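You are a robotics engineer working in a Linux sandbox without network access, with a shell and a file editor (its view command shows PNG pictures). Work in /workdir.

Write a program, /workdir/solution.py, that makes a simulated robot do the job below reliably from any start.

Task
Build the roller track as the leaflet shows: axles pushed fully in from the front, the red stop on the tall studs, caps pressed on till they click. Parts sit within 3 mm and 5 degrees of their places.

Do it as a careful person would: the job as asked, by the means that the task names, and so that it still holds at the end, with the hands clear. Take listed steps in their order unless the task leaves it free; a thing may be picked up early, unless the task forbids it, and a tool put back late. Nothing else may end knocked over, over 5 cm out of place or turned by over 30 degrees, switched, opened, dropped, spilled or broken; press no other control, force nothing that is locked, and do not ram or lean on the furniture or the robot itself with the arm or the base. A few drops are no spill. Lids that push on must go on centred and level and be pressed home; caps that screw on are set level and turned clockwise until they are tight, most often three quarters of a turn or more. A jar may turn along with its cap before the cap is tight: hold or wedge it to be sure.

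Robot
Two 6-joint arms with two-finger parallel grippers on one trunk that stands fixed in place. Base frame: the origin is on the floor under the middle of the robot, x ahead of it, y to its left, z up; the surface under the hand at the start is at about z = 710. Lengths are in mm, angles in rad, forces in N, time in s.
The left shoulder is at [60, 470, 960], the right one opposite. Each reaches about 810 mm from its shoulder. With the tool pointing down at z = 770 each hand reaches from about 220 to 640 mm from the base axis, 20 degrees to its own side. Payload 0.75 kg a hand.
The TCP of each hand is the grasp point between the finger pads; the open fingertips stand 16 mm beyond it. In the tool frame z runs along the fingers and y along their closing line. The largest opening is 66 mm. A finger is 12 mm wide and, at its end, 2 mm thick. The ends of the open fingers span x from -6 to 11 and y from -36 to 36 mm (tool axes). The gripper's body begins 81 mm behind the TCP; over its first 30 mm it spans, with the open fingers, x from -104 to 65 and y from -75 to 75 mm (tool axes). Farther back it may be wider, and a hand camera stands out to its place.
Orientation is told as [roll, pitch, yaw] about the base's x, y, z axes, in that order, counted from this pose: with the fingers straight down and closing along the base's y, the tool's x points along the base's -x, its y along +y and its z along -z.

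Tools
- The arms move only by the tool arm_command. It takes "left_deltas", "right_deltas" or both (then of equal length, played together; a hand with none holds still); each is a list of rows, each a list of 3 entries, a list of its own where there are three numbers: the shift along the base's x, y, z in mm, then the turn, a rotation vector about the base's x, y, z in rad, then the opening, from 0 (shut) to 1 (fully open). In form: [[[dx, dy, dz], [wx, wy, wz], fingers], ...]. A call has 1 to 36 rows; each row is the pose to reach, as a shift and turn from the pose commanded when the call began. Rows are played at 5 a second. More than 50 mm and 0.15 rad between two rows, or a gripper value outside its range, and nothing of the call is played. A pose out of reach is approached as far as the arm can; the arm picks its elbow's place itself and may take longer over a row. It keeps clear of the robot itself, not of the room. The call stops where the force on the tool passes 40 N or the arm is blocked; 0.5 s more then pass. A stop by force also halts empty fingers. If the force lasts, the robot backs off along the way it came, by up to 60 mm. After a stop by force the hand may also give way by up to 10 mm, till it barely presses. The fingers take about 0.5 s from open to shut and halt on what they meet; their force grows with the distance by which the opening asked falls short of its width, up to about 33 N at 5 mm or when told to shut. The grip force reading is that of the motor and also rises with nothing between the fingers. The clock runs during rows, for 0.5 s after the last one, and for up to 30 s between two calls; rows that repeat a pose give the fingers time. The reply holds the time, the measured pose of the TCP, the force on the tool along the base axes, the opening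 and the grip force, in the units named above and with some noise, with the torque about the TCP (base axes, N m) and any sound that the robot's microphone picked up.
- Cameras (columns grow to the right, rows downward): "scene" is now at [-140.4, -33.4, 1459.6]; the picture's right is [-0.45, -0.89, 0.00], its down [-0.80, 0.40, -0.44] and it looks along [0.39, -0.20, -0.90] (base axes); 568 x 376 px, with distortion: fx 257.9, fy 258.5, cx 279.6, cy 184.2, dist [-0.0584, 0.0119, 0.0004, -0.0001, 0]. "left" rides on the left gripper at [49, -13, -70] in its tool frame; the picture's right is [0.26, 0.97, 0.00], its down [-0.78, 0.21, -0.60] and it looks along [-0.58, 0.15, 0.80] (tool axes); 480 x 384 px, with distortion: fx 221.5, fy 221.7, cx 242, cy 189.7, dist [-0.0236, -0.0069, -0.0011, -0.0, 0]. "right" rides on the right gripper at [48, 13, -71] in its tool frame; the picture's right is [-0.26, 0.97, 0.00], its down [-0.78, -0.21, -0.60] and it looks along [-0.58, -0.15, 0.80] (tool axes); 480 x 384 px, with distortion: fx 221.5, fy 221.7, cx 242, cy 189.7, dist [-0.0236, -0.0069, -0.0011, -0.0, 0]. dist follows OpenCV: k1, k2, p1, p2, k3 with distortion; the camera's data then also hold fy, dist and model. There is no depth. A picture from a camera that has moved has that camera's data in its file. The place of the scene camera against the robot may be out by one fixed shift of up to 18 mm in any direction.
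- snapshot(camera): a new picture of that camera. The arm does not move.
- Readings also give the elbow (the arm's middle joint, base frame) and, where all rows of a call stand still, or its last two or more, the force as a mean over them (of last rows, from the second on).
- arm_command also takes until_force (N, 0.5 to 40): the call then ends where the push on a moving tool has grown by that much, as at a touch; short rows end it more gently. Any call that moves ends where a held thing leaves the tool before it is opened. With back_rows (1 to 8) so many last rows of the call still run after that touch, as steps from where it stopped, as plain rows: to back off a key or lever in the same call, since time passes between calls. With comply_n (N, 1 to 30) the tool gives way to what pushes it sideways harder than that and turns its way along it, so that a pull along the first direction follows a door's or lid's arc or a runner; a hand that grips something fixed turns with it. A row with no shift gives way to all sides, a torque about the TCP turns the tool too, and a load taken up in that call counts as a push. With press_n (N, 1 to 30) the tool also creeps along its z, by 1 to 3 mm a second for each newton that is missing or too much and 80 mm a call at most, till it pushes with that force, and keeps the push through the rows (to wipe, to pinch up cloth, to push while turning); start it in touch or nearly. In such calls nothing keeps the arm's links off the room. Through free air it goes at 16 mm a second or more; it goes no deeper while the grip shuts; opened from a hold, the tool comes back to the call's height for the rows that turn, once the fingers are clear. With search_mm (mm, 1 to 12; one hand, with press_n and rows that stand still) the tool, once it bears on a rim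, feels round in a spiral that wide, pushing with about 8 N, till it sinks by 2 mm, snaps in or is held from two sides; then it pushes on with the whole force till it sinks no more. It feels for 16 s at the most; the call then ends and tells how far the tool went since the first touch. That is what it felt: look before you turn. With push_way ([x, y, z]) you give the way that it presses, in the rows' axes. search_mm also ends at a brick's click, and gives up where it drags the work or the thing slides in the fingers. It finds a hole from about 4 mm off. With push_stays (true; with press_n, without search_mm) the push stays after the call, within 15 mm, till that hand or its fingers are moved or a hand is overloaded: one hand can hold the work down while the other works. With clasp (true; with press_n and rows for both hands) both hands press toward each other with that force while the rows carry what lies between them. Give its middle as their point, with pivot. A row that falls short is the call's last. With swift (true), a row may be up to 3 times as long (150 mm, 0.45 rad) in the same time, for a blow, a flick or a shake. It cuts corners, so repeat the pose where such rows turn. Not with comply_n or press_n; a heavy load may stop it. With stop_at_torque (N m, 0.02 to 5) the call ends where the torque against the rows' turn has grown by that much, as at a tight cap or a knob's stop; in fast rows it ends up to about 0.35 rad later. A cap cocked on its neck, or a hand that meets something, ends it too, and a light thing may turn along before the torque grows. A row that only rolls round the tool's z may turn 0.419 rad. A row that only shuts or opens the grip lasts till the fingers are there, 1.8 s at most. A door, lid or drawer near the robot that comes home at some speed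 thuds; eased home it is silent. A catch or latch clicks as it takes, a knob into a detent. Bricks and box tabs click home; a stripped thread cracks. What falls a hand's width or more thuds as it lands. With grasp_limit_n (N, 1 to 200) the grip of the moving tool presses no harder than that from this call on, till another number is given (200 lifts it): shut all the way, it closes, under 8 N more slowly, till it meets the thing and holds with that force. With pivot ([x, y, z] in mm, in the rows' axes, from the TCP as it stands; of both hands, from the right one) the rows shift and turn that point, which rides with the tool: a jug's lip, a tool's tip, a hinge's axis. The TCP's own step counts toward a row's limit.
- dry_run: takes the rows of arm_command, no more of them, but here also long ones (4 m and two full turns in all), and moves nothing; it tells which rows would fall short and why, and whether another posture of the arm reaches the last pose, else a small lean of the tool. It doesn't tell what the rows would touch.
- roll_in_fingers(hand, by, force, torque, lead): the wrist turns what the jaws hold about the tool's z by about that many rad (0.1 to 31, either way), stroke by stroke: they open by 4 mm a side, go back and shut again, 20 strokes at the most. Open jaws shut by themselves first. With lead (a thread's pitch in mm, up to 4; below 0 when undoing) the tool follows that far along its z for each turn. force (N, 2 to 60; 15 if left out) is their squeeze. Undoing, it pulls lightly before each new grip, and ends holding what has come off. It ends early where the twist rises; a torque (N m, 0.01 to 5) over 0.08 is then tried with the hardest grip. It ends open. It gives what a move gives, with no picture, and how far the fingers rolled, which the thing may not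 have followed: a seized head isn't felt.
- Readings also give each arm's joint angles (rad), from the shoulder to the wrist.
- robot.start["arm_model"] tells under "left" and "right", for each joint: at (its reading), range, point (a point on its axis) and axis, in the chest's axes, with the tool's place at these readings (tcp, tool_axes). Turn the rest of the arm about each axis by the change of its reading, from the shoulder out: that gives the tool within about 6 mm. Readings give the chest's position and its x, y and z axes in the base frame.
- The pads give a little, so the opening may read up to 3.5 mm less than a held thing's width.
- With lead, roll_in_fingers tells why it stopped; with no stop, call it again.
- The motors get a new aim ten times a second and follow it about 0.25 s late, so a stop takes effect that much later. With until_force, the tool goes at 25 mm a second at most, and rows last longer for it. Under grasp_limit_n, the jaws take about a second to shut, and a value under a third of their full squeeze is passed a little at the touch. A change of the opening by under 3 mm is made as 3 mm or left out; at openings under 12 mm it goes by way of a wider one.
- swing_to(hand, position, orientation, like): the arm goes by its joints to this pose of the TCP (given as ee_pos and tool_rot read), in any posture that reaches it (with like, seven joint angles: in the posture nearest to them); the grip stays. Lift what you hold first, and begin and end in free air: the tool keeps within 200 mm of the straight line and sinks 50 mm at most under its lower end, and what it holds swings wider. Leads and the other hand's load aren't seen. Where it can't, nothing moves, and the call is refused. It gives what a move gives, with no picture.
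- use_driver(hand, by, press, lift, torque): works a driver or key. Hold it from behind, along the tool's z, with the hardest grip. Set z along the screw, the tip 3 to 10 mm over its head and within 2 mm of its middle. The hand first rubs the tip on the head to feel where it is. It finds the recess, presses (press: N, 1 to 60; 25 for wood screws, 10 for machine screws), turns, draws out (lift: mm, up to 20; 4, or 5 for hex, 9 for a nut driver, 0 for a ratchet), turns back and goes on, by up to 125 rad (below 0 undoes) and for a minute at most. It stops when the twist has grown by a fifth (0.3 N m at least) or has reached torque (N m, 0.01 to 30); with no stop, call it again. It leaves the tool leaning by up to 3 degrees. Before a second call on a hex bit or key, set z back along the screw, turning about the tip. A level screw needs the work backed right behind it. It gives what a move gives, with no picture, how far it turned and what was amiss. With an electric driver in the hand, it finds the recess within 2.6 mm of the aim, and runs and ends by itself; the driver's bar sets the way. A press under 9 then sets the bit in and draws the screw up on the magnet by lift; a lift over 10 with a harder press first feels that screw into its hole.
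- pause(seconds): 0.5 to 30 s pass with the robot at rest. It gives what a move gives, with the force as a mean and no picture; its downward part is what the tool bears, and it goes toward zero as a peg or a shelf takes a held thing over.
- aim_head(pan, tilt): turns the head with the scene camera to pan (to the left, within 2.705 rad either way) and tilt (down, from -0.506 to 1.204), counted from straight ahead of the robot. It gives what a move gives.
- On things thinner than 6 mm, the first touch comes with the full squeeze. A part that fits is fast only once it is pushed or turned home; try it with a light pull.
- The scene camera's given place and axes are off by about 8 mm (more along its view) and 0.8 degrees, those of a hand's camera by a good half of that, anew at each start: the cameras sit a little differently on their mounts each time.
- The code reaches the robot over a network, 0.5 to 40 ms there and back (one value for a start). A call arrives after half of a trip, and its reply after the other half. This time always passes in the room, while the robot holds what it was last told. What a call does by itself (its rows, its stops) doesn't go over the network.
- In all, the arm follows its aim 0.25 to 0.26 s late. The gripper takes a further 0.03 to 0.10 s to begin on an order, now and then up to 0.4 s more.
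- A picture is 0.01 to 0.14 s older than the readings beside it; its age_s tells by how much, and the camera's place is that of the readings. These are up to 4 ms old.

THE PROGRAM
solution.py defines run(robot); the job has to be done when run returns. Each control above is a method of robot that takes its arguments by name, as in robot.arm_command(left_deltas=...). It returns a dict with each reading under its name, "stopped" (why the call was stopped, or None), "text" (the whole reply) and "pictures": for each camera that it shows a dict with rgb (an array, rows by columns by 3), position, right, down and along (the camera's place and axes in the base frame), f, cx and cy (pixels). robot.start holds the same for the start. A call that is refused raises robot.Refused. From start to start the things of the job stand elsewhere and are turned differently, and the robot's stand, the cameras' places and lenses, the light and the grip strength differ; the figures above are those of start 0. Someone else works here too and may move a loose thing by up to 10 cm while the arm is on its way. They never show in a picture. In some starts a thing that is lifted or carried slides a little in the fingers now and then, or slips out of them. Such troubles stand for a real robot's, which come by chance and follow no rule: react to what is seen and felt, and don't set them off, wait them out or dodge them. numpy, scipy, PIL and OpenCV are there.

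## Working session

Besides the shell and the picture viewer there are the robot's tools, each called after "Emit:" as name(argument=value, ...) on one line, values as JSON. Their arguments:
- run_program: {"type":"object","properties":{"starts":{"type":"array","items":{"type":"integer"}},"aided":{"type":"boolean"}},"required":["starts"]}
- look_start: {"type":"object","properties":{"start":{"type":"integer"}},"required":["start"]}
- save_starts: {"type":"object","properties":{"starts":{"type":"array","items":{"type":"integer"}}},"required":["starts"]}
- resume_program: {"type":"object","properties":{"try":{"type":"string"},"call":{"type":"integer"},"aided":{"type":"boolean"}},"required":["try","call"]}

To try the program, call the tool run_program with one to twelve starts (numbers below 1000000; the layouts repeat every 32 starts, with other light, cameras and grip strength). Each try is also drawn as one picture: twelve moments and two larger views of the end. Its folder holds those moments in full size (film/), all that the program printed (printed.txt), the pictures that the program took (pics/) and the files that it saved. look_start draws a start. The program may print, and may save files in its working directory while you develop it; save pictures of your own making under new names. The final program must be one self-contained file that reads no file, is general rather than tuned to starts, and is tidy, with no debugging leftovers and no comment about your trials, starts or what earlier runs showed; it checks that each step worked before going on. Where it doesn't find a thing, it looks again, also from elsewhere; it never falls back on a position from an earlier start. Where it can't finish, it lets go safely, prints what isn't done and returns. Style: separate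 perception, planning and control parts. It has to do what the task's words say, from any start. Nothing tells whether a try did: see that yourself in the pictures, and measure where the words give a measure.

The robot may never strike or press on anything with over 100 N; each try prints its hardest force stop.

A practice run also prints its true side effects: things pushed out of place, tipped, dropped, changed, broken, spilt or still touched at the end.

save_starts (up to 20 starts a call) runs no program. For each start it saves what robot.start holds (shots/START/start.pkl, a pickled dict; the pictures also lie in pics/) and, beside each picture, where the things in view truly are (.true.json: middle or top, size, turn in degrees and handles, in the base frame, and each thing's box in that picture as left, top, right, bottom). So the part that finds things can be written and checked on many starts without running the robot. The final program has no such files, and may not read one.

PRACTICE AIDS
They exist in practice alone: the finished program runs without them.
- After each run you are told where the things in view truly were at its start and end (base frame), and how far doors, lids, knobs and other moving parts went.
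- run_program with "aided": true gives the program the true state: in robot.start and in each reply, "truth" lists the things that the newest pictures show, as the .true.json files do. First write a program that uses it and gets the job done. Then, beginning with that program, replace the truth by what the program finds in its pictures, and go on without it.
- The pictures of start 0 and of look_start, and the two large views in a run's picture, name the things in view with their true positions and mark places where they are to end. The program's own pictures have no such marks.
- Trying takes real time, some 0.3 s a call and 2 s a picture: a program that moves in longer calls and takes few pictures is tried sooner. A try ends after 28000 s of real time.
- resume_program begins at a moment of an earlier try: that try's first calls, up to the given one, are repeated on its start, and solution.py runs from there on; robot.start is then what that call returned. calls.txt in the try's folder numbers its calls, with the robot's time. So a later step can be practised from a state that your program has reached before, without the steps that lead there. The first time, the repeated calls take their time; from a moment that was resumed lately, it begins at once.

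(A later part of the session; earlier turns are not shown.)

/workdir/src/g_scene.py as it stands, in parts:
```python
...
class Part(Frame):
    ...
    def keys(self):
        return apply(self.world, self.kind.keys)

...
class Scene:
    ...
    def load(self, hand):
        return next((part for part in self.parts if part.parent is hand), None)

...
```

```bash
cd /workdir && wc -l src/*.py && cat src/j_arm.py
```

```text
    83 src/a_math.py
   108 src/b_solids.py
   113 src/c_model.py
   374 src/d_vision.py
    77 src/e_chain.py
    72 src/f_hand.py
   444 src/g_scene.py
   138 src/h_space.py
   387 src/i_plan.py
   128 src/j_arm.py
   294 src/k_robot.py
   335 src/l_job.py
  2553 total
from i_plan import *


class Arm:
    """Drives one hand. Its joints rest short of their aims, by their sag and friction; the aims make up for that."""

    STIFFNESS = np.array([500, 265, 370, 100, 170, 100])

    def __init__(self, robot, scene, hand):
        self.robot, self.scene, self.hand = robot, scene, hand
        self.aim, self.opening, self.synced = hand.q.copy(), WIDEST, False
        self.way, self.bias = np.ones(6), np.zeros((2, 6))
        self.reply, self.clicks = robot.start, 0

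    @property
    def force(self):
        """The force with which the tool presses, in the kit's axes."""
        return -self.hand.stand[:3, :3] @ self.reply[self.hand.side + "_contact_force"]

    def lead(self, q, way):
        """How far the aims lie from the joints when these have just moved the given ways (1 or -1)."""
        loads = self.hand.chain.loads(q)
        sag = loads * [0, 3.5, 1.8, 8, 8, 0] + [0, 0.5, 0, 0, 0, 0]
        friction = np.array([2.3, 4 + 2.2 * abs(loads[1]), 5, 3.5, 3.5, 3.5])
        return (way * friction - sag) / 1000 + np.where(way > 0, *self.bias)

    def take(self, reply, aim):
        """Notes the reply to a command that was to end at this aim."""
        self.reply, self.aim = reply, aim
        heard = [line for line in reply["text"].splitlines() if line.startswith("heard")]
        self.clicks += any("snap" in line or "click" in line for line in heard)
        if reply["stopped"]:
            self.aim, self.synced = np.array(reply[self.hand.side + "_joint angles"])[JOINTS], False
            self.scene.jolt(2)
        self.scene.read(reply)
        if reply["stopped"]:
            raise Stopped(f"the {self.hand.side} arm was stopped: {reply['stopped']}")

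    def swing(self, q):
        """Sets the aim outright, in free air."""
        tool = self.hand.chain.pose(q)
        angles = Rotation.from_matrix(tool[:3, :3] * (-1, 1, -1)).as_euler("xyz")
        self.synced = True
        self.take(self.robot.swing_to(hand=self.hand.side, position=tool[:3, 3].tolist(), orientation=angles.tolist(),
                                      like=np.insert(q, 2, 0).tolist()), q)

    def play(self, aims):
        """Sends the joints' aims, one for each row unless they lie far apart."""
        fine, aims = [], list(np.clip(aims, *(self.hand.chain.limits + (0.004, -0.004)).T))
        for before, aim in zip([self.aim] + aims, aims):
            step = gap(self.hand.chain.pose(aim), self.hand.chain.pose(before))
            fine += list(np.linspace(before, aim, int(max(norm(step[:3]) / 44, norm(step[3:]) / 0.135)) + 2)[1:])
        for at in range(0, len(fine), 36):
            start, chunk = self.hand.chain.pose(self.aim), fine[at:at + 36]
            steps = [gap(self.hand.chain.pose(aim), start).tolist() for aim in chunk]
            rows = [[step[:3], step[3:], self.opening / WIDEST] for step in steps]
            self.take(self.robot.arm_command(**{self.hand.side + "_deltas": rows}), chunk[-1])

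    def follow(self, postures, free=True):
        """Moves through postures, one for each row. In free air, how far they are missed is learnt."""
        aims, before = [], self.hand.q
        for q in postures:
            moving = np.abs(q - before) > 0.0012
            self.way, before = np.where(moving, np.sign(q - before), self.way), np.where(moving, q, before)
            aims.append(q + self.lead(q, self.way))
        self.play(aims)
        if free and self.synced:
            miss = np.clip(postures[-1] - self.hand.q, -0.01, 0.01)
            self.bias += miss * np.where([self.way > 0, self.way < 0], 0.25, 0.12)

    def line(self, tool, shares):
        """The postures at these shares of the straight way to a pose."""
        step = gap(tool, self.hand.local)
        postures = [self.hand.posture(nudged(self.hand.local, step * share)) for share in shares]
        if any(q is None for q in postures) or np.abs(np.diff([self.hand.q] + postures, axis=0)).max() > 1:
            raise Trouble("a place is out of reach")
        return np.array(postures)

    def move(self, tool, speed=20, free=True):
        """Moves the tool straight to a pose, by so many mm a row at the most."""
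        step = gap(tool, self.hand.local)
        count = int(max(norm(step[:3]) / speed, norm(step[3:]) / (0.005 * speed))) + 1
        self.follow(self.line(tool, np.arange(1, count + 1) / count), free)

    def sway(self, way, mouth):
        """Two joint steps that move the points at a mouth by 1 mm across the way. They spare the sticky shoulder."""
        hand, across = self.hand, np.linalg.svd([way])[2][1:].T
        jacobian = np.kron(np.eye(2), hand.stand[:3, :3]) @ hand.chain.jacobian(hand.q)
        rows = [(np.eye(3) - 0.7 * np.outer(way, way)) @ (jacobian[:3] + np.cross(jacobian[3:].T, lever).T)
                for lever in np.array(mouth.points + mouth.pivots) - hand.local[:3, 3]]
        wanted = np.vstack([across] * len(mouth.points) + [0 * across] * (len(mouth.pivots) + 2))
        return np.linalg.lstsq(np.vstack(rows + [np.diag([25, 3000, 25, 15, 15, 15])]), wanted, rcond=None)[0].T

    def feel(self, tool, way, mouth, radius):
        """Moves the tool slowly to a pose, circling on the way, so that what it holds slips off the rim of a mouth."""
        rows = np.arange(1, 37)
        angles, radii = rows * np.pi / 3, radius * np.interp(rows, (6, 12, 30, 33), (0, 1, 1, 0))
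        circles = (radii * [np.cos(angles), np.sin(angles)]).T @ self.sway(way, mouth)
        shares = np.interp(rows, (0, 3, 8, 30, 36), (0, 0.25, 0.42, 0.65, 1))
        self.follow(self.line(tool, shares) + circles, False)

    def grip(self, opening):
        """Opens or shuts the fingers; if a stop halts them on their way, they are sent on once more."""
        self.opening = float(np.clip(opening, 0, WIDEST))
        try:
            self.play([self.aim])
        except Stopped:
            self.follow([self.hand.q], False)

    def push(self, tool, force):
        """Aims at a pose and beyond it, so far that the tool would press there with this force."""
        q = self.line(tool, [1])[0]
        give = self.hand.chain.jacobian(q)[:3].T @ (force @ self.hand.stand[:3, :3]) / 1000 / self.STIFFNESS
        self.way = np.where(give > 0, 1.0, -1.0)
        self.play(list(np.linspace(self.aim, q + give + self.lead(q, np.clip(give / 0.004, -1, 1)), 4)[1:]))

    def bear(self, tool, way, limit):
        """Presses ever harder along the way, and not across it, till a click, the limit, or the pose is well passed."""
        tool = shifted(self.hand.local, way * ((tool - self.hand.local)[:3, 3] @ way))
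        asked, clicks = np.zeros(3), self.clicks
        for count in range(16):
            felt = self.force @ way
            beyond = (self.hand.local - tool)[:3, 3] @ way
            print("   bear", asked, self.force, round(beyond, 1), self.clicks - clicks)  # dev
            if self.clicks > clicks or beyond > 4 or count and felt >= limit:
                break
            asked += way * np.clip(limit - felt, 2, 6) - (0.4 if count else 0) * (self.force - felt * way)
            self.push(tool, asked)
```

```bash
cd /workdir && ls runs/047_start322 | head -20; sed -n 1,60p dev/harness.py | head -90
```

```text
calls.pkl
calls.txt
ck
film
film.png
fit
log.txt
looks.pkl
pics
printed.txt
solution.py
start.pkl
"""Dev wrapper: logs every call, overlays of every fit, checkpoints."""
import os;os.environ['OPENBLAS_NUM_THREADS']='1'
import sys,pickle,time,os,io,traceback,builtins,json
sys.path[:0]=['/workdir/src','/workdir/dev']
import numpy as np,cv2
import g_scene,d_vision,viz,j_arm
from g_scene import *
np.set_printoptions(precision=1,suppress=True,linewidth=220)
LOG=open('log.txt','w',buffering=1);CALLS=[];STATE=dict(n=0,t=0,truth=None,draw=True,job=None);CPU0=time.process_time()
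def say(*a): builtins._print('%4d %6.1f'%(STATE['n'],STATE['t']),*a,file=LOG)
if not hasattr(builtins,'_print'): builtins._print=builtins.print
for m in list(sys.modules.values()):
    if getattr(m,'__file__',None) and '/workdir/src' in m.__file__: m.print=say
def kind_id(k):
    import c_model
    return next(n for n,v in vars(c_model).items() if v is k)
class Spy:
    def __init__(s,robot): s.robot=robot;s.start=robot.start;s.Refused=robot.Refused;STATE['t']=robot.start.get('time',0)
    def __getattr__(s,name):
        f=getattr(s.robot,name)
        def call(**k):
            r=f(**k);STATE['n']+=1
            if 'time' in r: STATE['t']=r['time']
            if 'truth' in r: STATE['truth']=r['truth']
            if name=='snapshot': STATE['shots']=STATE.get('shots',0)+1
            if name!='snapshot':
                CALLS.append((STATE['n'],name,k,{a:b for a,b in r.items() if a not in('pictures','truth')}))
                if r.get('stopped'): say('STOPPED',name,r['stopped'])
            for l in r.get('text','').split('\n'):
                if l and not l.startswith(('time','left_','right_','left joints','right joints','chest','head pan')) and (name!='snapshot' or 'heard' in l): say('TEXT',name,l[:200])
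            return r
        return call
def show(scene,tag=''):
    if not STATE['draw'] or scene.fit is None: return
    os.makedirs('fit',exist_ok=True)
    ims=[viz.draw(e,1.5,text='%d %s'%(STATE['n'],tag)) for e in scene.fit.edges]
    if ims: viz.montage(ims,len(ims),'fit/%04d.jpg'%STATE['n'])
def wrap(cls,name,after):
    f=getattr(cls,name)
    def g(s,*a,**k):
        t=time.process_time();r=f(s,*a,**k);after(s,r,time.process_time()-t,*a,**k);return r
    setattr(cls,name,g)
def d6(v): return np.r_[v[:3],v[3:]/DEG]
def after_look(s,r,dt,hands,*a,**k):
    show(s,'look');f=s.fit
    out=['%s %s'%(h.side[0],d6(h.freedom()[1]@f.total[f.slices[f.estimates.index(h)]])) for h in hands if h in f.estimates]
    out+=['%s %s %d/%.2f'%(p.kind.name,d6(f.total[f.slices[f.estimates.index(p)]]),*f.support([p])) for p in s.parts if p.parent and p in f.estimates]
    say('look %.2fs'%dt,'kit %d/%.2f'%f.support([s.kit]+s.parts),*out)
def versus(s):
    T=STATE['truth'];T=T['things'] if isinstance(T,dict) else T
    if not T: return
    for t in T:
        if 'rail' in t['name'] and abs(t['centre'][2]-755)<2:
            R=STATE.setdefault('rails',{});R[round(t['centre'][0]/30)]=t['centre']
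    R=list(STATE.get('rails',{}).values())
    for p in s.parts:
        if p.parent and R:
            front=min(R);mine=min(s.built(RAIL),key=lambda r:r.world[0,3]).world[:3,3];o=np.array(front)-mine
            c=[t for t in T if p.kind.name in t['name']]
            if c:
```

```bash
cd /workdir && cat src/e_chain.py src/f_hand.py src/h_space.py
```

```text
from d_vision import *

JOINTS = [0, 1, 3, 4, 5, 6]


def turns(axis, angles):
    """Rotation matrices about the y (1) or z (2) axis, for an array of angles."""
    i, j = (axis + 1) % 3, (axis + 2) % 3
    r = np.zeros(np.shape(angles) + (3, 3))
    r[..., axis, axis] = 1
    r[..., i, i] = r[..., j, j] = np.cos(angles)
    r[..., j, i] = np.sin(angles)
    r[..., i, j] = -r[..., j, i]
    return r


class Chain:
    """Kinematics of an arm with waist, shoulder, elbow and a roll-pitch-roll wrist, in the base frame."""

    AXES = (2, 1, 1, 2, 1, 2)

    def __init__(self, model, chest):
        at, points, axes = (np.array(model[key])[JOINTS] for key in ("at", "point", "axis"))
        tool = pose(model["tcp"] + chest, Rotation.from_matrix(np.array(model["tool_axes"]).T).as_matrix())
        corners = np.vstack([points[[1, 2, 4]] + chest, tool[:3, 3]])
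        self.shoulder, self.lengths = corners[0], np.linalg.norm(np.diff(corners, axis=0), axis=1)
        self.limits = np.array(model["range"])[JOINTS]
        self.signs, self.zeros = np.ones(6), np.zeros(6)
        angles = self._angles(tool)
        self.signs = np.sign((self.links(angles)[1] * axes).sum(1))
        self.zeros = angles - self.signs * at

    def links(self, q):
        """For one or many postures: shoulder, elbow, wrist and TCP; the joints' axes; the tool's rotation."""
        angles = self.signs * np.asarray(q) + self.zeros
        r, axes, directions = np.eye(3), [], []
        for k, axis in enumerate(self.AXES):
            r = r @ turns(axis, angles[..., k])
            axes.append(r[..., axis] * self.signs[k])
            if axis == 1:
                directions.append(r[..., 2])
        steps = np.stack([0 * directions[0]] + directions, -2) * np.r_[0, self.lengths][:, None]
        return self.shoulder + steps.cumsum(-2), np.stack(axes, -2), r

    def pose(self, q):
        corners, _, r = self.links(q)
        return pose(corners[3], r)

    def jacobian(self, q):
        corners, axes, _ = self.links(q)
        return np.vstack([np.cross(axes, corners[3] - corners[[0, 0, 1, 2, 2, 2]]).T, axes.T])

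    def loads(self, q):
        """The torque that the arm's own weight puts on each joint, roughly, in N m."""
        corners, axes, _ = self.links(q)
        middles = (corners[:-1] + corners[1:]) / 2
        moments = [np.cross((middles[k:] - corners[k]).sum(0), -0.008 * Z) for k in (0, 0, 1, 2, 2, 2)]
        return (np.array(moments) * axes).sum(1)

    def _angles(self, tool):
        upper, fore, hand = self.lengths
        wrist = tool[:3, 3] - hand * tool[:3, 2] - self.shoulder
        cosine = (wrist @ wrist - upper ** 2 - fore ** 2) / (2 * upper * fore)
        if abs(cosine) > 1:
            return None
        waist, elbow = np.arctan2(wrist[1], wrist[0]), np.arccos(cosine)
        lift = np.arctan2(norm(wrist[:2]), wrist[2]) - np.arctan2(fore * np.sin(elbow), upper + fore * cosine)
        r = (turns(2, waist) @ turns(1, lift + elbow)).T @ tool[:3, :3]
        return np.array([waist, lift, elbow, np.arctan2(r[1, 2], r[0, 2]), np.arccos(np.clip(r[2, 2], -1, 1)),
                         np.arctan2(r[2, 1], -r[2, 0])])

    def solve(self, tool):
        """The posture with the elbow up and the wrist bent down that gives this pose; None out of reach."""
        angles = self._angles(tool)
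        if angles is not None:
            return (self.signs * (angles - self.zeros) + np.pi) % (2 * np.pi) - np.pi
        return None
from e_chain import *


class Hand(Frame):
    """Where a hand truly is in the kit's frame: what its joints read, put right by errors that pictures pin down.

    The errors are the pose of the arm's stand, the joints' zeros, their sag under load, the seat of the gripper,
    and a rest that wanders as the arm moves.
    """

    STAND, ZEROS, SAG, SEAT, WANDER = slice(0, 6), slice(6, 12), slice(12, 18), slice(18, 21), slice(21, 27)
    WANDERING = spread(0.6, 0.2)

    def __init__(self, side, start):
        joints = np.diag(np.r_[12, 8, 15, 35, 35, 40, 0.1, 0.5, 1.5, 4, 4, 0.1] ** 2 * 1e-6)
        cov = block_diag(spread((20, 20, 12), (0.3, 0.3, 1.2)), joints, np.diag([0.5, 0.5, 4]), self.WANDERING)
        super().__init__(np.eye(4), cov, solids=hand_solids() + [camera_solid()])
        self.prior = cov.copy()
        self.side, self.chain = side, Chain(start["arm_model"][side], np.array(start["chest position"]))
        self.base, self.errors, self.q, self.gain = np.eye(4), np.zeros(len(cov)), None, np.ones(3)
        self.fingers = [Frame(np.eye(4), None, self, finger_solids(sign)) for sign in (-1, 1)]
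        self.read(start)
        self.lens = start["pictures"][side]
        self.camera = Frame(inv(self.local) @ camera_pose(self.lens), spread(5, 0.4), self)

    @property
    def bodies(self):
        return [self] + self.fingers

    @property
    def stand(self):
        """The base frame as this arm has it, in the kit's frame."""
        return nudged(np.eye(4), self.errors[self.STAND]) @ self.base

    def read(self, reply):
        q = np.array(reply[self.side + "_joint angles"])[JOINTS]
        if self.q is not None:
            kept = np.ones(len(self.cov))
            kept[self.WANDER] = share = np.exp(-np.abs(q - self.q).sum() / 0.6)
            self.errors, self.cov = self.errors * kept, self.cov * np.outer(kept, kept)
            self.cov[self.WANDER, self.WANDER] += (1 - share ** 2) * self.WANDERING
        self.set(q, reply[self.side + "_grip_width"])

    def set(self, q, opening):
        self.q, self.opening, self.local = q, opening, self.place(q)
        for finger, sign in zip(self.fingers, (-1, 1)):
            finger.local = pose(sign * opening / 2 * Y)

    def true_angles(self, q):
        return q + self.errors[self.ZEROS] + self.errors[self.SAG] * self.chain.loads(q)

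    def place(self, q):
        """The tool's pose where the joints read q."""
        tool = self.stand @ self.chain.pose(self.true_angles(q)) @ pose(self.errors[self.SEAT])
        return nudged(tool, self.errors[self.WANDER])

    def posture(self, tool):
        """What the joints read with the tool at this pose; None out of reach."""
        tool = inv(self.stand) @ nudged(tool, -self.errors[self.WANDER]) @ pose(-self.errors[self.SEAT])
        q = self.chain.solve(tool)
        return None if q is None else 2 * q - self.true_angles(q)

    def freedom(self):
        stand = np.eye(6)
        stand[:3, 3:] = np.cross(self.local[:3, 3], np.eye(3))
        joints = np.kron(np.eye(2), self.stand[:3, :3]) @ self.chain.jacobian(self.true_angles(self.q))
        seat = np.vstack([self.local[:3, :3], np.zeros((3, 3))])
        return self, np.hstack([stand, joints, joints * self.chain.loads(self.q), seat, np.eye(6)])

    def nudge(self, step):
        self.errors = self.errors + step
        self.local = self.place(self.q)
from g_scene import *

BODY_SKIN = np.vstack([solid.shell(4, 14) for solid in hand_solids() + [camera_solid()]])
FINGER_SKIN = np.vstack([solid.skin(spacing) for solid, spacing in zip(finger_solids(1), (4, 10))])
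# The robot's own platform, in the base frame, with the distance that the arms keep from it.
PLATFORM = box((-300, 183), (-700, 700), (600, 848), "other")
ARM_MARGIN = 35
FULL_STRETCH = 603


def fingers_skin(opening):
    finger = FINGER_SKIN + opening / 2 * Y
    return np.vstack([finger, finger * (1, -1, 1)])


def hand_skin(opening):
    return np.vstack([BODY_SKIN, fingers_skin(opening)])


def forearm_skin(hand, q):
    elbow, wrist = apply(hand.stand, hand.chain.links(hand.true_angles(q))[0][1:3])
    return (np.linspace(elbow, wrist, 10)[:, None] + 38 * np.vstack([np.eye(3), -np.eye(3)])).reshape(-1, 3)


class Obstacles:
    """Solids to be kept clear of, each given with its pose and a margin."""

    def __init__(self, entries):
        self.entries = [(solid, inv(t), margin) for solid, t, margin in entries]
        self.low = np.array([apply(t, solid.corners).min(0) - margin for solid, t, margin in entries])
        self.high = np.array([apply(t, solid.corners).max(0) + margin for solid, t, margin in entries])

    def clearance(self, points, enough):
        """The least distance of the points beyond the margins, if that is less than enough."""
        near = (self.low < points.max(0) + enough) & (self.high > points.min(0) - enough)
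        for k in np.flatnonzero(near.all(1)):
            close = points[((points > self.low[k] - enough) & (points < self.high[k] + enough)).all(1)]
            if len(close):
                solid, to_solid, margin = self.entries[k]
                enough = min(enough, solid.clearance(apply(to_solid, close)).min() - margin)
                if enough < -2:
                    break
        return enough


# The tips of the kit's teeth and studs, which are thin enough to pass between the points of a skin.
SPIKES = np.array([np.r_[solid.centre[:2], solid.high[2]] for solid in kit_solids() if solid.high[2] > 40])
BODY = Obstacles([(solid, np.eye(4), 3) for solid in hand_solids() + [camera_solid()]])


def arm_entries(hand):
    entries = [(solid, body.world, ARM_MARGIN) for body in hand.bodies for solid in body.solids]
    return entries + [(Solid(forearm_skin(hand, hand.q), "other", False), np.eye(4), ARM_MARGIN)]


class Space:
    """Where one hand can go among the things of the scene, but for those ignored, and the given entries."""

    def __init__(self, scene, hand, entries=(), ignored=()):
        bodies = [scene.kit, scene.room] + [p for p in scene.parts if p not in ignored and p.parent is not hand]
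        tottery = [part for part in scene.loose(RAIL) if part.kind is not FLAT_RAIL]
        things = [(solid, body.world, 4 * (body in tottery)) for body in bodies for solid in body.solids
                  if solid.colour != "hole"]
        self.hand, self.whim = hand, scene.whim
        self.obstacles = Obstacles(things + [(PLATFORM, hand.stand, -12), *entries])

    def leeway(self, q):
        """How far the joints are from their limits, at the least."""
        return ((q[:, None] - self.hand.chain.limits) * (1, -1)).min()

    def posture(self, tool):
        """The posture for this pose, if it is clear of the joints' limits and of a straight elbow or wrist."""
        q = self.hand.posture(tool)
        if q is None or self.leeway(q) < 0 or self.stretch(q) > FULL_STRETCH or abs(q[3]) > 1.9 or abs(q[4]) < 0.15:
            return None
        return q

    def stretch(self, q):
        corners = self.hand.chain.links(q)[0]
        return norm(corners[2] - corners[0])

    def effort(self, q):
        """How awkward a posture is: stretched, leaning, twisted, near a limit, or with a nearly straight wrist."""
        tilt, stretch = np.arccos(np.clip(-self.hand.chain.links(q)[2][2, 2], -1, 1)), self.stretch(q)
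        terms = [(stretch - 480) / 40, (stretch - 585) / 3, tilt / (25 * DEG), abs(q[5]) / 2.5, (abs(q[5]) - 2.8) * 20,
                 (0.1 - self.leeway(q)) * 40, (0.4 - abs(q[4])) * 12]
        return (np.maximum(terms, 0) ** 2).sum()

    def berth(self, q, skin, enough):
        """How far the arm is from all obstacles in this posture, with skin as the points that go with the tool."""
        tool = self.hand.place(q)
        points = np.vstack([apply(tool, skin), forearm_skin(self.hand, q)])
        return self.obstacles.clearance(points, BODY.clearance(apply(inv(tool), SPIKES), enough))

    def clearance(self, q, skin, enough=20):
        """The same for a posture to work in, which should also leave some room to the platform."""
        platform = PLATFORM.clearance(apply(self.hand.chain.pose(q), skin)).min()
        return self.berth(q, skin, enough if platform > 12 else min(enough, 1 + platform / 4))

    def withdrawn(self, q, up, back):
        """The posture with the tool higher, and nearer to the shoulder."""
        tool = self.hand.place(q)
        way = unit((apply(self.hand.stand, self.hand.chain.shoulder) - tool[:3, 3]) * (1, 1, 0))
        return self.posture(shifted(tool, up * Z + back * way))

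    def between(self, a, b, mm, rad):
        """Postures on the line from a to b, so close that the tool moves about so far from one to the next."""
        poses = [self.hand.chain.pose(q) for q in np.linspace(a, b, 5)]
        steps = [gap(t, before) for before, t in zip(poses, poses[1:])]
        count = 4 * max(max(norm(step[:3]) / mm, norm(step[3:]) / rad) for step in steps)
        return list(np.linspace(a, b, int(count) + 2)[1:])

    def route(self, goal, skin, margin):
        """The corners of a clear way to the goal posture; None if there is none."""
        start = self.hand.q
        ends = [(q, self.hand.place(q)[:3, 3], self.berth(q, skin, margin) - 1.5) for q in (start, goal)]

        def clear(a, b):
            for q in self.between(a, b, 16, 0.1):
                at = self.hand.place(q)[:3, 3]
                needed = min([margin] + [least + 0.15 * norm(at - end) for _, end, least in ends])
                if self.berth(q, skin, margin) < needed:
                    return False
            return True

        lifts = [(0, 0), (30, 0), (60, 15), (100, 40), (60, 100), (150, 100), (60, -50), (220, 160)]
        firsts, lasts = ([self.withdrawn(q, *lift) if any(lift) else q for lift in lifts] for q in (start, goal))
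        firsts = [(k, q) for k, q in enumerate(firsts) if q is not None and (not k or clear(start, q))]
        lasts = [(k, q) for k, q in enumerate(lasts) if q is not None and (not k or clear(q, goal))]
        pairs = [(a, b) for (_, a), (_, b) in sorted(product(firsts, lasts), key=lambda p: p[0][0] ** 2 + p[1][0] ** 2)]
        for first, last in pairs:
            if clear(first, last):
                return [first, last, goal]
        for (first, last), lift in product(pairs[:9:2], ((70, 0), (50, -80), (140, 60))):
            middle = self.withdrawn((first + last) / 2, *lift)
            if middle is not None and clear(first, middle) and clear(middle, last):
                return [first, middle, last, goal]
        return None
```

```bash
cd /workdir && cat > tmp/d1.py <<'EOF'
import pickle,sys,numpy as np
np.set_printoptions(precision=3,suppress=True,linewidth=200)
run=sys.argv[1];a,b=int(sys.argv[2]),int(sys.argv[3])
C=pickle.load(open('runs/%s/calls.pkl'%run,'rb'))
for n,name,k,r in C:
    if a<=n<=b:
        print(n,name,list(k)[:2],'L',np.array(r['left_joint angles'])[[0,1,3,4,5,6]],np.array(r['left_ee_pos']),'R',np.array(r['right_joint angles'])[[0,1,3,4,5,6]],np.array(r['right_ee_pos']),r['right_elbow'])
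        t=[l for l in r['text'].split('\n') if l and not l.startswith(('time','left_','right_','chest','head'))]
        if t: print('    ',t)
S=pickle.load(open('runs/%s/start.pkl'%run,'rb'))
print(np.array(S['arm_model']['right']['range']))
EOF
python3 tmp/d1.py 047_start322 1208 1225
```

```text
Traceback (most recent call last):
  File "/workdir/tmp/d1.py", line 5, in <module>
    for n,name,k,r in C:
        ^^^^^^^^^^
ValueError: too many values to unpack (expected 4)
```

```bash
cd /workdir && cat src/k_robot.py
```

```text
from j_arm import *


class Worker:
    """Both arms and the cameras together: going places, looking, taking hold and letting go."""

    def __init__(self, robot):
        self.robot, self.scene = robot, Scene(robot)
        self.arms = [Arm(robot, self.scene, hand) for hand in self.scene.hands]

    def arm_of(self, hand):
        return self.arms[self.scene.hands.index(hand)]

    def other(self, arm):
        return self.arms[1 - self.arms.index(arm)]

    def skin(self, arm):
        part = self.scene.load(arm.hand)
        held = [] if part is None else [apply(part.local, part.kind.skin)]
        return np.vstack([hand_skin(arm.hand.opening)] + held)

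    def space(self, arm):
        return Space(self.scene, arm.hand, arm_entries(self.other(arm).hand))

    def rest_posture(self, arm):
        return arm.hand.chain.solve(pose((330, 340 if arm is self.arms[0] else -420, 1010), np.diag([-1.0, 1, -1])))

    def try_travel(self, arm, goal):
        """Goes to a posture by a clear way, if there is one."""
        space, skin = self.space(arm), self.skin(arm)
        corners = space.clearance(goal, skin, 1) > 0 and (space.route(goal, skin, 15) or space.route(goal, skin, 5))
        if not corners:
            return False
        postures = []
        for a, b in zip([arm.hand.q] + corners, corners):
            if np.abs(a - b).max() > 1e-6:
                line = space.between(a, b, 25, 0.085)
                share = np.arange(1, len(line) + 1) / len(line)
                postures += [a + (b - a) * s for s in share * share * (3 - 2 * share)]
        if postures:
            arm.follow(postures)
        if not arm.synced:
            arm.swing(arm.aim)
        return True

    def travel(self, arm, goal):
        """Goes to a posture, sending the other arm to its rest if that is in the way."""
        if goal is not None and not self.try_travel(arm, goal):
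            self.try_travel(self.other(arm), self.rest_posture(self.other(arm)))
            goal = goal if self.try_travel(arm, goal) else None
        if goal is None:
            raise Trouble("no clear way was found")

    def make_room(self, arm, tools):
        """Sends the other arm to its rest if it is in the way of the hand at any of these poses."""
        other, skin = self.other(arm), self.skin(arm)
        obstacles = Obstacles(arm_entries(other.hand))
        if any(obstacles.clearance(apply(tool, skin), 5) < 5 for tool in tools):
            self.try_travel(other, self.rest_posture(other))

    def open_hand(self, arm, opening=WIDEST):
        if arm.opening != opening:
            arm.grip(opening)

    def back_off(self, arm):
        """Draws an empty hand back from whatever it is close to, and opens it."""
        hand = arm.hand
        if self.scene.load(hand) is None:
            if hand.opening > arm.opening + 3:
                arm.grip(hand.opening + RELEASE_PLAY)
            for _ in range(3):
                if self.space(arm).clearance(hand.q, hand_skin(WIDEST), 8) < 8:
                    back = -18 * hand.local[:3, 2]
                    tools = [shifted(hand.local, way) for way in (back + 6 * Z, back * Z + 6 * Z, back - 8 * X)]
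                    arm.move(next((tool for tool in tools if hand.posture(tool) is not None), hand.local), 10, False)
            self.open_hand(arm)

    def survey(self):
        """Finds the kit and its parts, and how each arm and camera really stands."""
        scene = self.scene
        shots = [[Picture(hand.lens, hand.camera)] for hand in scene.hands]
        for arm, pictures in zip(self.arms, shots):
            arm.swing(self.rest_posture(arm))
            pictures.append(scene.shoot(arm.hand))
        for pan in (None, -0.4, 0, -0.8, 0.4):
            if pan is not None:
                self.robot.aim_head(pan=pan, tilt=1.0)
            if scene.overview():
                break
        else:
            raise Trouble("the kit was not found")
        for arm, pictures, side in zip(self.arms, shots, (1, -1)):
            hand, known = arm.hand, False
            for target, distance in (((-50, 90), 330), ((-40, 230), 260), ((-60, 60), 250)):
                space, skin = self.space(arm), self.skin(arm)
                options = views(space, np.array([target[0], target[1] * side, 0]), (distance, distance + 60), (50, 65))
                if not any(space.clearance(q, skin, 50) >= 50 and self.try_travel(arm, q) for _, q in options):
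                    continue
                if known:
                    scene.review(hand)
                else:
                    scene.pictures = [scene.shoot(hand)]
                    pictures += scene.pictures
                    if known := scene.mount_camera(hand, pictures) and scene.register(hand, pictures[-1], 0.65):
                        scene.audit()
                if known:
                    scene.take_stock((ROLLER, RAIL, STOP, CAP), scene.pictures)
                    scene.check_saddles(scene.pictures)
            if not known:
                raise Trouble(f"the {hand.side} camera did not find the kit")
            self.travel(arm, self.rest_posture(arm))
        for kind in KINDS:
            self.search(kind)

    def view(self, target, distances, across=0 * X):
        """Looks at a place from above, with whichever empty hand does that best; tells whether one could."""
        options = [(cost, arm, q) for arm in self.arms if self.scene.load(arm.hand) is None
                   for cost, q in views(self.space(arm), np.asarray(target, float), distances, (50, 70), across)]
        for _, arm, q in sorted(options, key=lambda option: option[0])[:60]:
            if Space(self.scene, arm.hand).clearance(q, hand_skin(WIDEST), 45) >= 45:
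                self.open_hand(arm)
                self.make_room(arm, [arm.hand.place(q)])
                if self.try_travel(arm, q):
                    self.scene.review(arm.hand)
                    return True
        return False

    def search(self, kind):
        """Looks over the board from one place after another, till no part of this kind is missing."""
        scene = self.scene
        last = scene.last_seen.get(kind.name, np.eye(4))[:3, 3] * (1, 1, 0)
        places = sorted(product((-150, 40), (-280, -100, 100, 280), (0,)), key=lambda place: norm(place - last))
        for place, distance in [(last, 290)] + [(place, 240) for place in places]:
            if scene.missing(kind) and self.view(place, (distance, distance + 50, distance + 100)):
                pictures = scene.album()
                if kind.name in scene.last_seen and (guess := scene.seek(kind, pictures)):
                    for across in guess.world[:3, :2].T:
                        pictures += scene.album() if self.view(guess.world[:3, 3], (200, 250, 300), across) else []
                scene.take_stock((kind,), pictures)

    def verify(self, part):
        """Takes a close look at a part, and forgets it if it isn't to be found there."""
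        part.cov, part.built = part.cov + spread(2, 2), False
        if self.view(part.world[:3, 3], (170, 210, 260, 320)) and part in self.scene.parts and self.scene.missed(part):
            if not self.scene.relocate(part, spread(6, 8)):
                self.scene.lose(part)

    def follow_up(self, part, planned):
        """Makes sure that a part to be taken is still about where it was when that was planned."""
        print("target", part.kind.name, "%d/%.2f" % self.scene.fit.support([part]), gap(part.world, planned)[:3])  # dev
        doubt = part.sliding(6) if part.parent else spread((8, 8, 1), (1, 1, 8))
        if not self.scene.seen(part) and not self.scene.relocate(part, doubt):
            if part.parent is None:
                self.scene.lose(part)
            raise Trouble(f"the {part.kind.name} is no longer where it was")
        if np.abs(part.keys - apply(planned, part.kind.keys)).max() > (18 if part.parent else 9):
            raise Trouble(f"the {part.kind.name} has moved")

    def close_in(self, arm, part, grip, width):
        """Brings the open hand by sight from before a part to a pose in its frame, and shuts it on this width."""
        hands, planned = [arm.hand] + [part.parent] * bool(part.parent), part.world
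        self.scene.look(hands, (8, 5, 3, 2))
        if part.kind is CAP and part.stray:
            self.scene.tumble(part)
        self.follow_up(part, planned)
        arm.move(part.world @ grip @ pose(-28 * Z))
        self.scene.look(hands)
        self.follow_up(part, planned)
        self.open_hand(arm, width + REACH_PLAY)
        for back, speed in ((6, 10), (0, 6)):
            arm.move(part.world @ grip @ pose(-back * Z), speed)
            self.scene.look(hands)
            print("close", "%d/%.2f" % self.scene.fit.support([part]), gap(arm.hand.local, part.world @ grip)[:3])  # dev
            if norm(gap(arm.hand.local, part.world @ grip)[:3]) > back + 8:
                raise Trouble(f"the hand is kept from the {part.kind.name}")
        arm.grip(0)
        if abs(arm.hand.opening - width + 1) > 4:
            arm.grip(width + REACH_PLAY)
            arm.move(arm.hand.local @ pose(-30 * Z), 10, False)
            if part.parent is None:
                self.scene.lose(part)
            raise Trouble(f"the fingers missed the {part.kind.name}")

    def lift(self, arm, way_out):
        """Shifts the hand, and brings it back if what it holds does not give; tells whether that came free."""
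        start = arm.hand.local
        arm.move(shifted(start, way_out), 10, False)
        free = (arm.hand.local - start)[:3, 3] @ unit(way_out) > norm(way_out) - 9
        if not free:
            arm.move(start, 10, False)
        return free

    def pick(self, part, transfer, way_out):
        """Takes a part up by a shift; a bar that is cocked on a stud is rolled upright first. Gives the arm."""
        arm, relative = self.arm_of(transfer.hand), inv(part.world) @ transfer.picked
        tool = transfer.picked @ transfer.grip
        self.open_hand(arm, reach_opening(Space(self.scene, arm.hand, (), [part]), tool, part.kind.width))
        self.make_room(arm, [tool, tool @ pose(-30 * Z)])
        self.travel(arm, arm.hand.posture(tool @ pose(-55 * Z)))
        part.cov = part.cov + spread((1.5, 1.5, 0.2), (0.2, 0.2, 1))
        self.close_in(arm, part, relative @ transfer.grip, part.kind.width)
        part.attach(arm.hand, part.world @ relative)
        if not self.lift(arm, way_out):
            if part.kind.twin:
                arm.move(part.unrolled() @ inv(part.local), 6, False)
            if not self.lift(arm, way_out):
                self.release(arm)
                raise Trouble(f"the {part.kind.name} is held fast")
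        if part.stray:
            part.gauge(arm.hand.opening)
        self.look_at_load(arm, [arm.hand], (8, 5, 3, 2), 1.5)
        return arm

    def hand_over(self, giver, seat):
        """Passes a toppled bar to the other hand, which then holds it a quarter turn nearer to upright."""
        part, taker = self.scene.load(giver.hand), self.other(giver)
        kind, grip = part.kind, inv(part.local)
        plan = plan_hand_over(self.scene, part, giver.hand, grip, takings(self.scene, part, taker.hand, seat))
        if plan is None:
            return None
        print("hand over", giver.hand.side, round(plan.cost, 1), plan.air[:3, 3], plan.air[:3, 1] * 100, grip[:3, 3], plan.grip[:3, 3])  # dev
        self.make_room(giver, [plan.air @ grip])
        self.travel(giver, giver.hand.posture(plan.air @ grip))
        self.look_at_load(giver, [giver.hand], (8, 5, 3, 2), 1.5)
        self.open_hand(taker)
        tool = part.world @ plan.turn @ plan.grip
        if (q := taker.hand.posture(tool @ pose(-STAND_OFF * Z))) is None or not self.try_travel(taker, q):
            raise Trouble(f"no clear way to the {kind.name} was found")
        taker.move(tool @ pose(-55 * Z))
        self.close_in(taker, part, plan.turn @ plan.grip, kind.righted.width)
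        part.become(kind.righted, part.local @ plan.turn)
        part.attach(taker.hand, part.world)
        giver.grip(kind.width + RELEASE_PLAY)
        giver.move(giver.hand.local @ pose(-30 * Z), 10)
        giver.opening = WIDEST
        giver.move(giver.hand.local @ pose((30 - STAND_OFF) * Z))
        self.look_at_load(taker, self.scene.hands, (8, 5, 3, 2), 1.5)
        return taker

    def look_at_load(self, arm, hands, windows=(5, 3, 2), sliding=0.5):
        """Looks, and seeks the held part anew if it isn't where the fingers had it."""
        part = self.scene.load(arm.hand)
        self.scene.look(hands, windows, sliding)
        if self.scene.missed(part) and not part.firm:
            self.scene.relocate(part, part.sliding(6))

    def watch(self, arm, goal, elevations=ANY_HEIGHT):
        """Brings the other hand's camera to where it sees the held part best on its way to the goal."""
        part, watcher, hand = self.scene.load(arm.hand), self.other(arm), arm.hand
        entries, now = arm_entries(hand), hand.q
        hand.set(arm.line(goal @ inv(part.local), [1])[0], hand.opening)
        entries += arm_entries(hand)
        hand.set(now, hand.opening)
        self.open_hand(watcher)
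        options = plan_view(self.scene, Space(self.scene, watcher.hand, entries), part, [hand], elevations)
        return any(self.try_travel(watcher, q) for q in options)

    def examine(self, arm, t):
        """Shows the held part, near a pose, to the other hand's camera from two ways, to learn how it is held."""
        part = self.scene.load(arm.hand)
        q = plan_showing(Space(self.scene, arm.hand), self.other(arm).hand, part, t)
        if q is not None:
            self.make_room(arm, [arm.hand.place(q)])
            self.travel(arm, q)
        part.square()
        part.cov = part.sliding(2) + part.about_pads(spread(0.4, 0.4))
        for elevations in (FROM_THE_SIDE, FROM_ABOVE):
            if self.watch(arm, part.world, elevations):
                self.look_at_load(arm, self.scene.hands, (8, 5, 3, 2), 0.2)
                print("examined", "%d/%.2f" % self.scene.fit.support([part], self.scene.pictures[1 - self.arms.index(arm)]), self.other(arm).hand.camera.world[:3, 3] - part.keys[0], apply(part.local, part.kind.keys[0]))  # dev
        part.firm = self.scene.seen(part)

    def let_down(self, arm):
        """Lowers the held part onto whatever lies under it, and lets go."""
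        space, skin, tool = self.space(arm), self.skin(arm), arm.hand.local
        while (q := space.posture(shifted(tool, -3 * Z))) is not None and space.clearance(q, skin, 2) > 0:
            tool = shifted(tool, -3 * Z)
        arm.move(tool, 8, False)
        self.release(arm)

    def release(self, arm, fall=0, bore=None):
        """Lets go of the held part, which may then slide down by so much, or only along the x of a bore's pose."""
        part, doubt = self.scene.load(arm.hand), spread((4, 4, 4 + fall / 2), 5)
        part.detach()
        arm.grip(part.kind.width + RELEASE_PLAY)
        part.local = shifted(part.local, -fall * Z)
        if bore is not None:
            part.local = bore @ pose(apply(inv(bore), part.local[:3, 3]) * X)
            part.cov, doubt = spread((2, 0.4, 0.4), 0.2), spread((6, 0.6, 0.6), 0.3)
        arm.move(arm.hand.local @ pose(-30 * Z), 10)
        self.open_hand(arm)
        self.scene.look(self.scene.hands)
        if self.scene.missed(part) or fall > 4:
            self.scene.relocate(part, doubt)
```

```bash
cd /workdir && sed -i 's/for n,name,k,r in C:/for n,name,k,r,*_ in C:/' tmp/d1.py && python3 - <<'EOF'
import pickle
C=pickle.load(open('runs/047_start322/calls.pkl','rb'))
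print(type(C),len(C),type(C[0]),len(C[0]) if hasattr(C[0],'__len__') else '')
if isinstance(C,dict): print(C.keys())
EOF
python3 tmp/d1.py 047_start322 1208 1225
```

```text
<class 'tuple'> 2 <class 'list'> 111Traceback (most recent call last):
  File "/workdir/tmp/d1.py", line 6, in <module>
    if a<=n<=b:
       ^^^^^^^
TypeError: '<=' not supported between instances of 'int' and 'tuple'
```

```bash
cd /workdir && sed -i 's/in C:/in C[0]:/' tmp/d1.py && python3 tmp/d1.py 047_start322 1208 1225
```

```text
1208 pause ['seconds'] L [ 1.365  0.873  0.578 -0.024  0.918  1.157] [ 207.5 -219.8 1000.4] R [0.222 0.115 2.178 0.002 0.834 0.658] [ 373.2 -399.   852.8] [150.9, -448.9, 1250.9]
1209 arm_command ['right_deltas'] L [ 1.365  0.873  0.578 -0.024  0.918  1.157] [ 207.7 -220.3 1000.2] R [0.222 0.112 2.178 0.002 0.834 0.658] [ 373.7 -399.1  854.1] [150.2, -449.9, 1251.2]
     ["right joints allow a turn about the tool's z of: [2.269, -3.665]"]
1210 arm_command ['right_deltas'] L [ 1.367  0.874  0.576 -0.024  0.918  1.159] [ 207.6 -220.3  999.7] R [ 0.796  0.82   1.356  0.253  0.367 -0.325] [481.1 -14.1 787.7] [241.9, -283.9, 1120.9]
     ["right joints allow a turn about the tool's z of: [3.316, -2.618]"]
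1212 arm_command ['right_deltas'] L [ 1.367  0.874  0.576 -0.024  0.918  1.159] [ 207.4 -220.2  999.7] R [ 0.798  0.838  1.347  0.255  0.365 -0.325] [480.3 -13.4 779.3] [243.8, -282.1, 1116.9]
     ['right hand out of reach, approached as far as the arm can: row 1 (row 1: the arm would meet the other arm; short by 9.0 mm and 0.0 rad)', "right joints allow a turn about the tool's z of: [3.316, -2.618]"]
1214 arm_command ['right_deltas'] L [ 1.367  0.874  0.576 -0.024  0.918  1.159] [ 207.4 -220.2  999.6] R [ 0.798  0.838  1.347  0.265  0.365 -0.332] [480.2 -12.8 779.7] [243.9, -281.9, 1116.0]
     ["right joints allow a turn about the tool's z of: [3.316, -2.618]"]
1215 arm_command ['right_deltas'] L [ 1.367  0.874  0.576 -0.024  0.918  1.159] [ 207.4 -220.3  999.5] R [ 0.798  0.838  1.361  0.276  0.363 -0.342] [476.9 -15.2 775.1] [243.9, -281.9, 1116.0]
     ['right hand out of reach, approached as far as the arm can: row 3 (row 3: the arm would meet the other arm; short by 6.0 mm and 0.0 rad)', "right joints allow a turn about the tool's z of: [3.316, -2.618]"]
1217 arm_command ['left_deltas'] L [ 1.367  0.876  0.576 -0.021  0.916  1.159] [ 206.9 -220.7  999.6] R [ 0.798  0.838  1.36   0.276  0.363 -0.342] [477.  -15.  775.3] [243.9, -281.9, 1116.0]
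     ['left hand out of reach, approached as far as the arm can: row 1 (row 1: the arm would meet the other arm; short by 36.0 mm and 0.035 rad)', "left joints allow a turn about the tool's z of: [1.92, 0.0]"]
1218 arm_command ['left_deltas'] L [ 1.365  0.902  0.595 -0.019  0.904  1.157] [ 207.  -221.1  973.7] R [ 0.798  0.838  1.36   0.276  0.363 -0.342] [477.2 -14.8 775.4] [243.9, -281.9, 1116.0]
     ["left joints allow a turn about the tool's z of: [1.92, 0.0]"]
1219 arm_command ['left_deltas'] L [ 1.36   0.93   0.599 -0.007  0.895  1.154] [ 209.2 -221.   953.9] R [ 0.798  0.84   1.358  0.276  0.363 -0.342] [477.2 -14.7 775.9] [243.9, -281.9, 1116.0]
     ["left joints allow a turn about the tool's z of: [4.189, -1.92]"]
1220 arm_command ['right_deltas'] L [ 1.36   0.929  0.6   -0.007  0.895  1.154] [ 209.3 -220.9  953.6] R [ 0.785  0.618  1.569  0.281  0.384 -0.358] [453.7 -47.6 830.9] [217.0, -312.9, 1170.1]
     ["right joints allow a turn about the tool's z of: [3.316, -2.618]"]
1221 arm_command ['right_deltas'] L [ 1.36   0.927  0.593 -0.005  0.909  1.148] [ 209.1 -219.7  956.1] R [ 0.771  0.41   1.716  0.26   0.45  -0.346] [430.  -79.3 887.1] [185.0, -349.3, 1211.0]
     ["right joints allow a turn about the tool's z of: [3.316, -2.618]"]
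1222 arm_command ['right_deltas'] L [ 1.36   0.927  0.592 -0.005  0.909  1.148] [ 209.1 -220.   957.1] R [ 0.754  0.218  1.81   0.225  0.564 -0.314] [ 406.1 -111.9  939.6] [150.0, -386.0, 1240.1]
     ["right joints allow a turn about the tool's z of: [3.316, -2.618]"]
1223 arm_command ['right_deltas'] L [ 1.36   0.927  0.592 -0.005  0.911  1.148] [ 209.2 -220.2  957.7] R [ 0.752  0.215  1.812  0.229  0.565 -0.321] [ 406.6 -112.6  941.2] [149.1, -387.0, 1240.0]
     ["right joints allow a turn about the tool's z of: [3.316, -2.618]"]
1224 arm_command ['left_deltas'] L [ 0.501 -0.084  2.    -0.017  1.258  0.503] [333.7 324.1 962.4] R [ 0.752  0.211  1.813  0.229  0.565 -0.321] [ 406.4 -113.2  942.2] [148.1, -386.9, 1241.0]
     ["left joints allow a turn about the tool's z of: [3.491, -2.443]"]
1225 arm_command ['right_deltas'] L [ 0.499 -0.086  2.002 -0.017  1.258  0.501] [333.2 325.  962.6] R [ 0.805  0.761  1.271  0.094  0.689 -0.161] [468.3 -29.  821.4] [233.1, -290.2, 1136.1]
     ["right joints allow a turn about the tool's z of: [3.142, -2.793]"]
[[-3.054  3.054]
 [-1.815  1.222]
 [ 0.     0.   ]
 [ 0.035  3.107]
 [-3.054  3.054]
 [-1.833  2.199]
 [-3.054  3.054]]
```

```bash
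cd /workdir && grep -H "out of reach" runs/0[34]*/log.txt | grep TEXT | sed 's/runs\///; s/\/log.txt://; s/TEXT arm_command//; s/hand out of reach, approached as far as the arm can//' | cut -c1-170 | awk '{k=$1; c[k]++; if(c[k]<=3) print}' | tail -60; cat tmp/lg.sh
```

```text
044_start321 801 1084.4  right : row 1 (row 1: the arm can't take that pose from this posture; short by 0.0 mm and 0.052 rad)
047_start3221212 1730.4  right : row 1 (row 1: the arm would meet the other arm; short by 9.0 mm and 0.0 rad)
047_start3221215 1732.7  right : row 3 (row 3: the arm would meet the other arm; short by 6.0 mm and 0.0 rad)
047_start3221217 1733.5  left : row 1 (row 1: the arm would meet the other arm; short by 36.0 mm and 0.035 rad)
#!/bin/bash
# lg.sh run from to
awk -v a=$2 -v b=$3 '$1+0>=a && $1+0<=b && $1 ~ /^[0-9]+$/' runs/$1/log.txt | grep -v TEXT | sed 's/ q \[[^]]*\]//; s/  */ /g; s/\[ /[/g; s/look [0-9.]*s/look/' | cut -c1-${4:-170}
```

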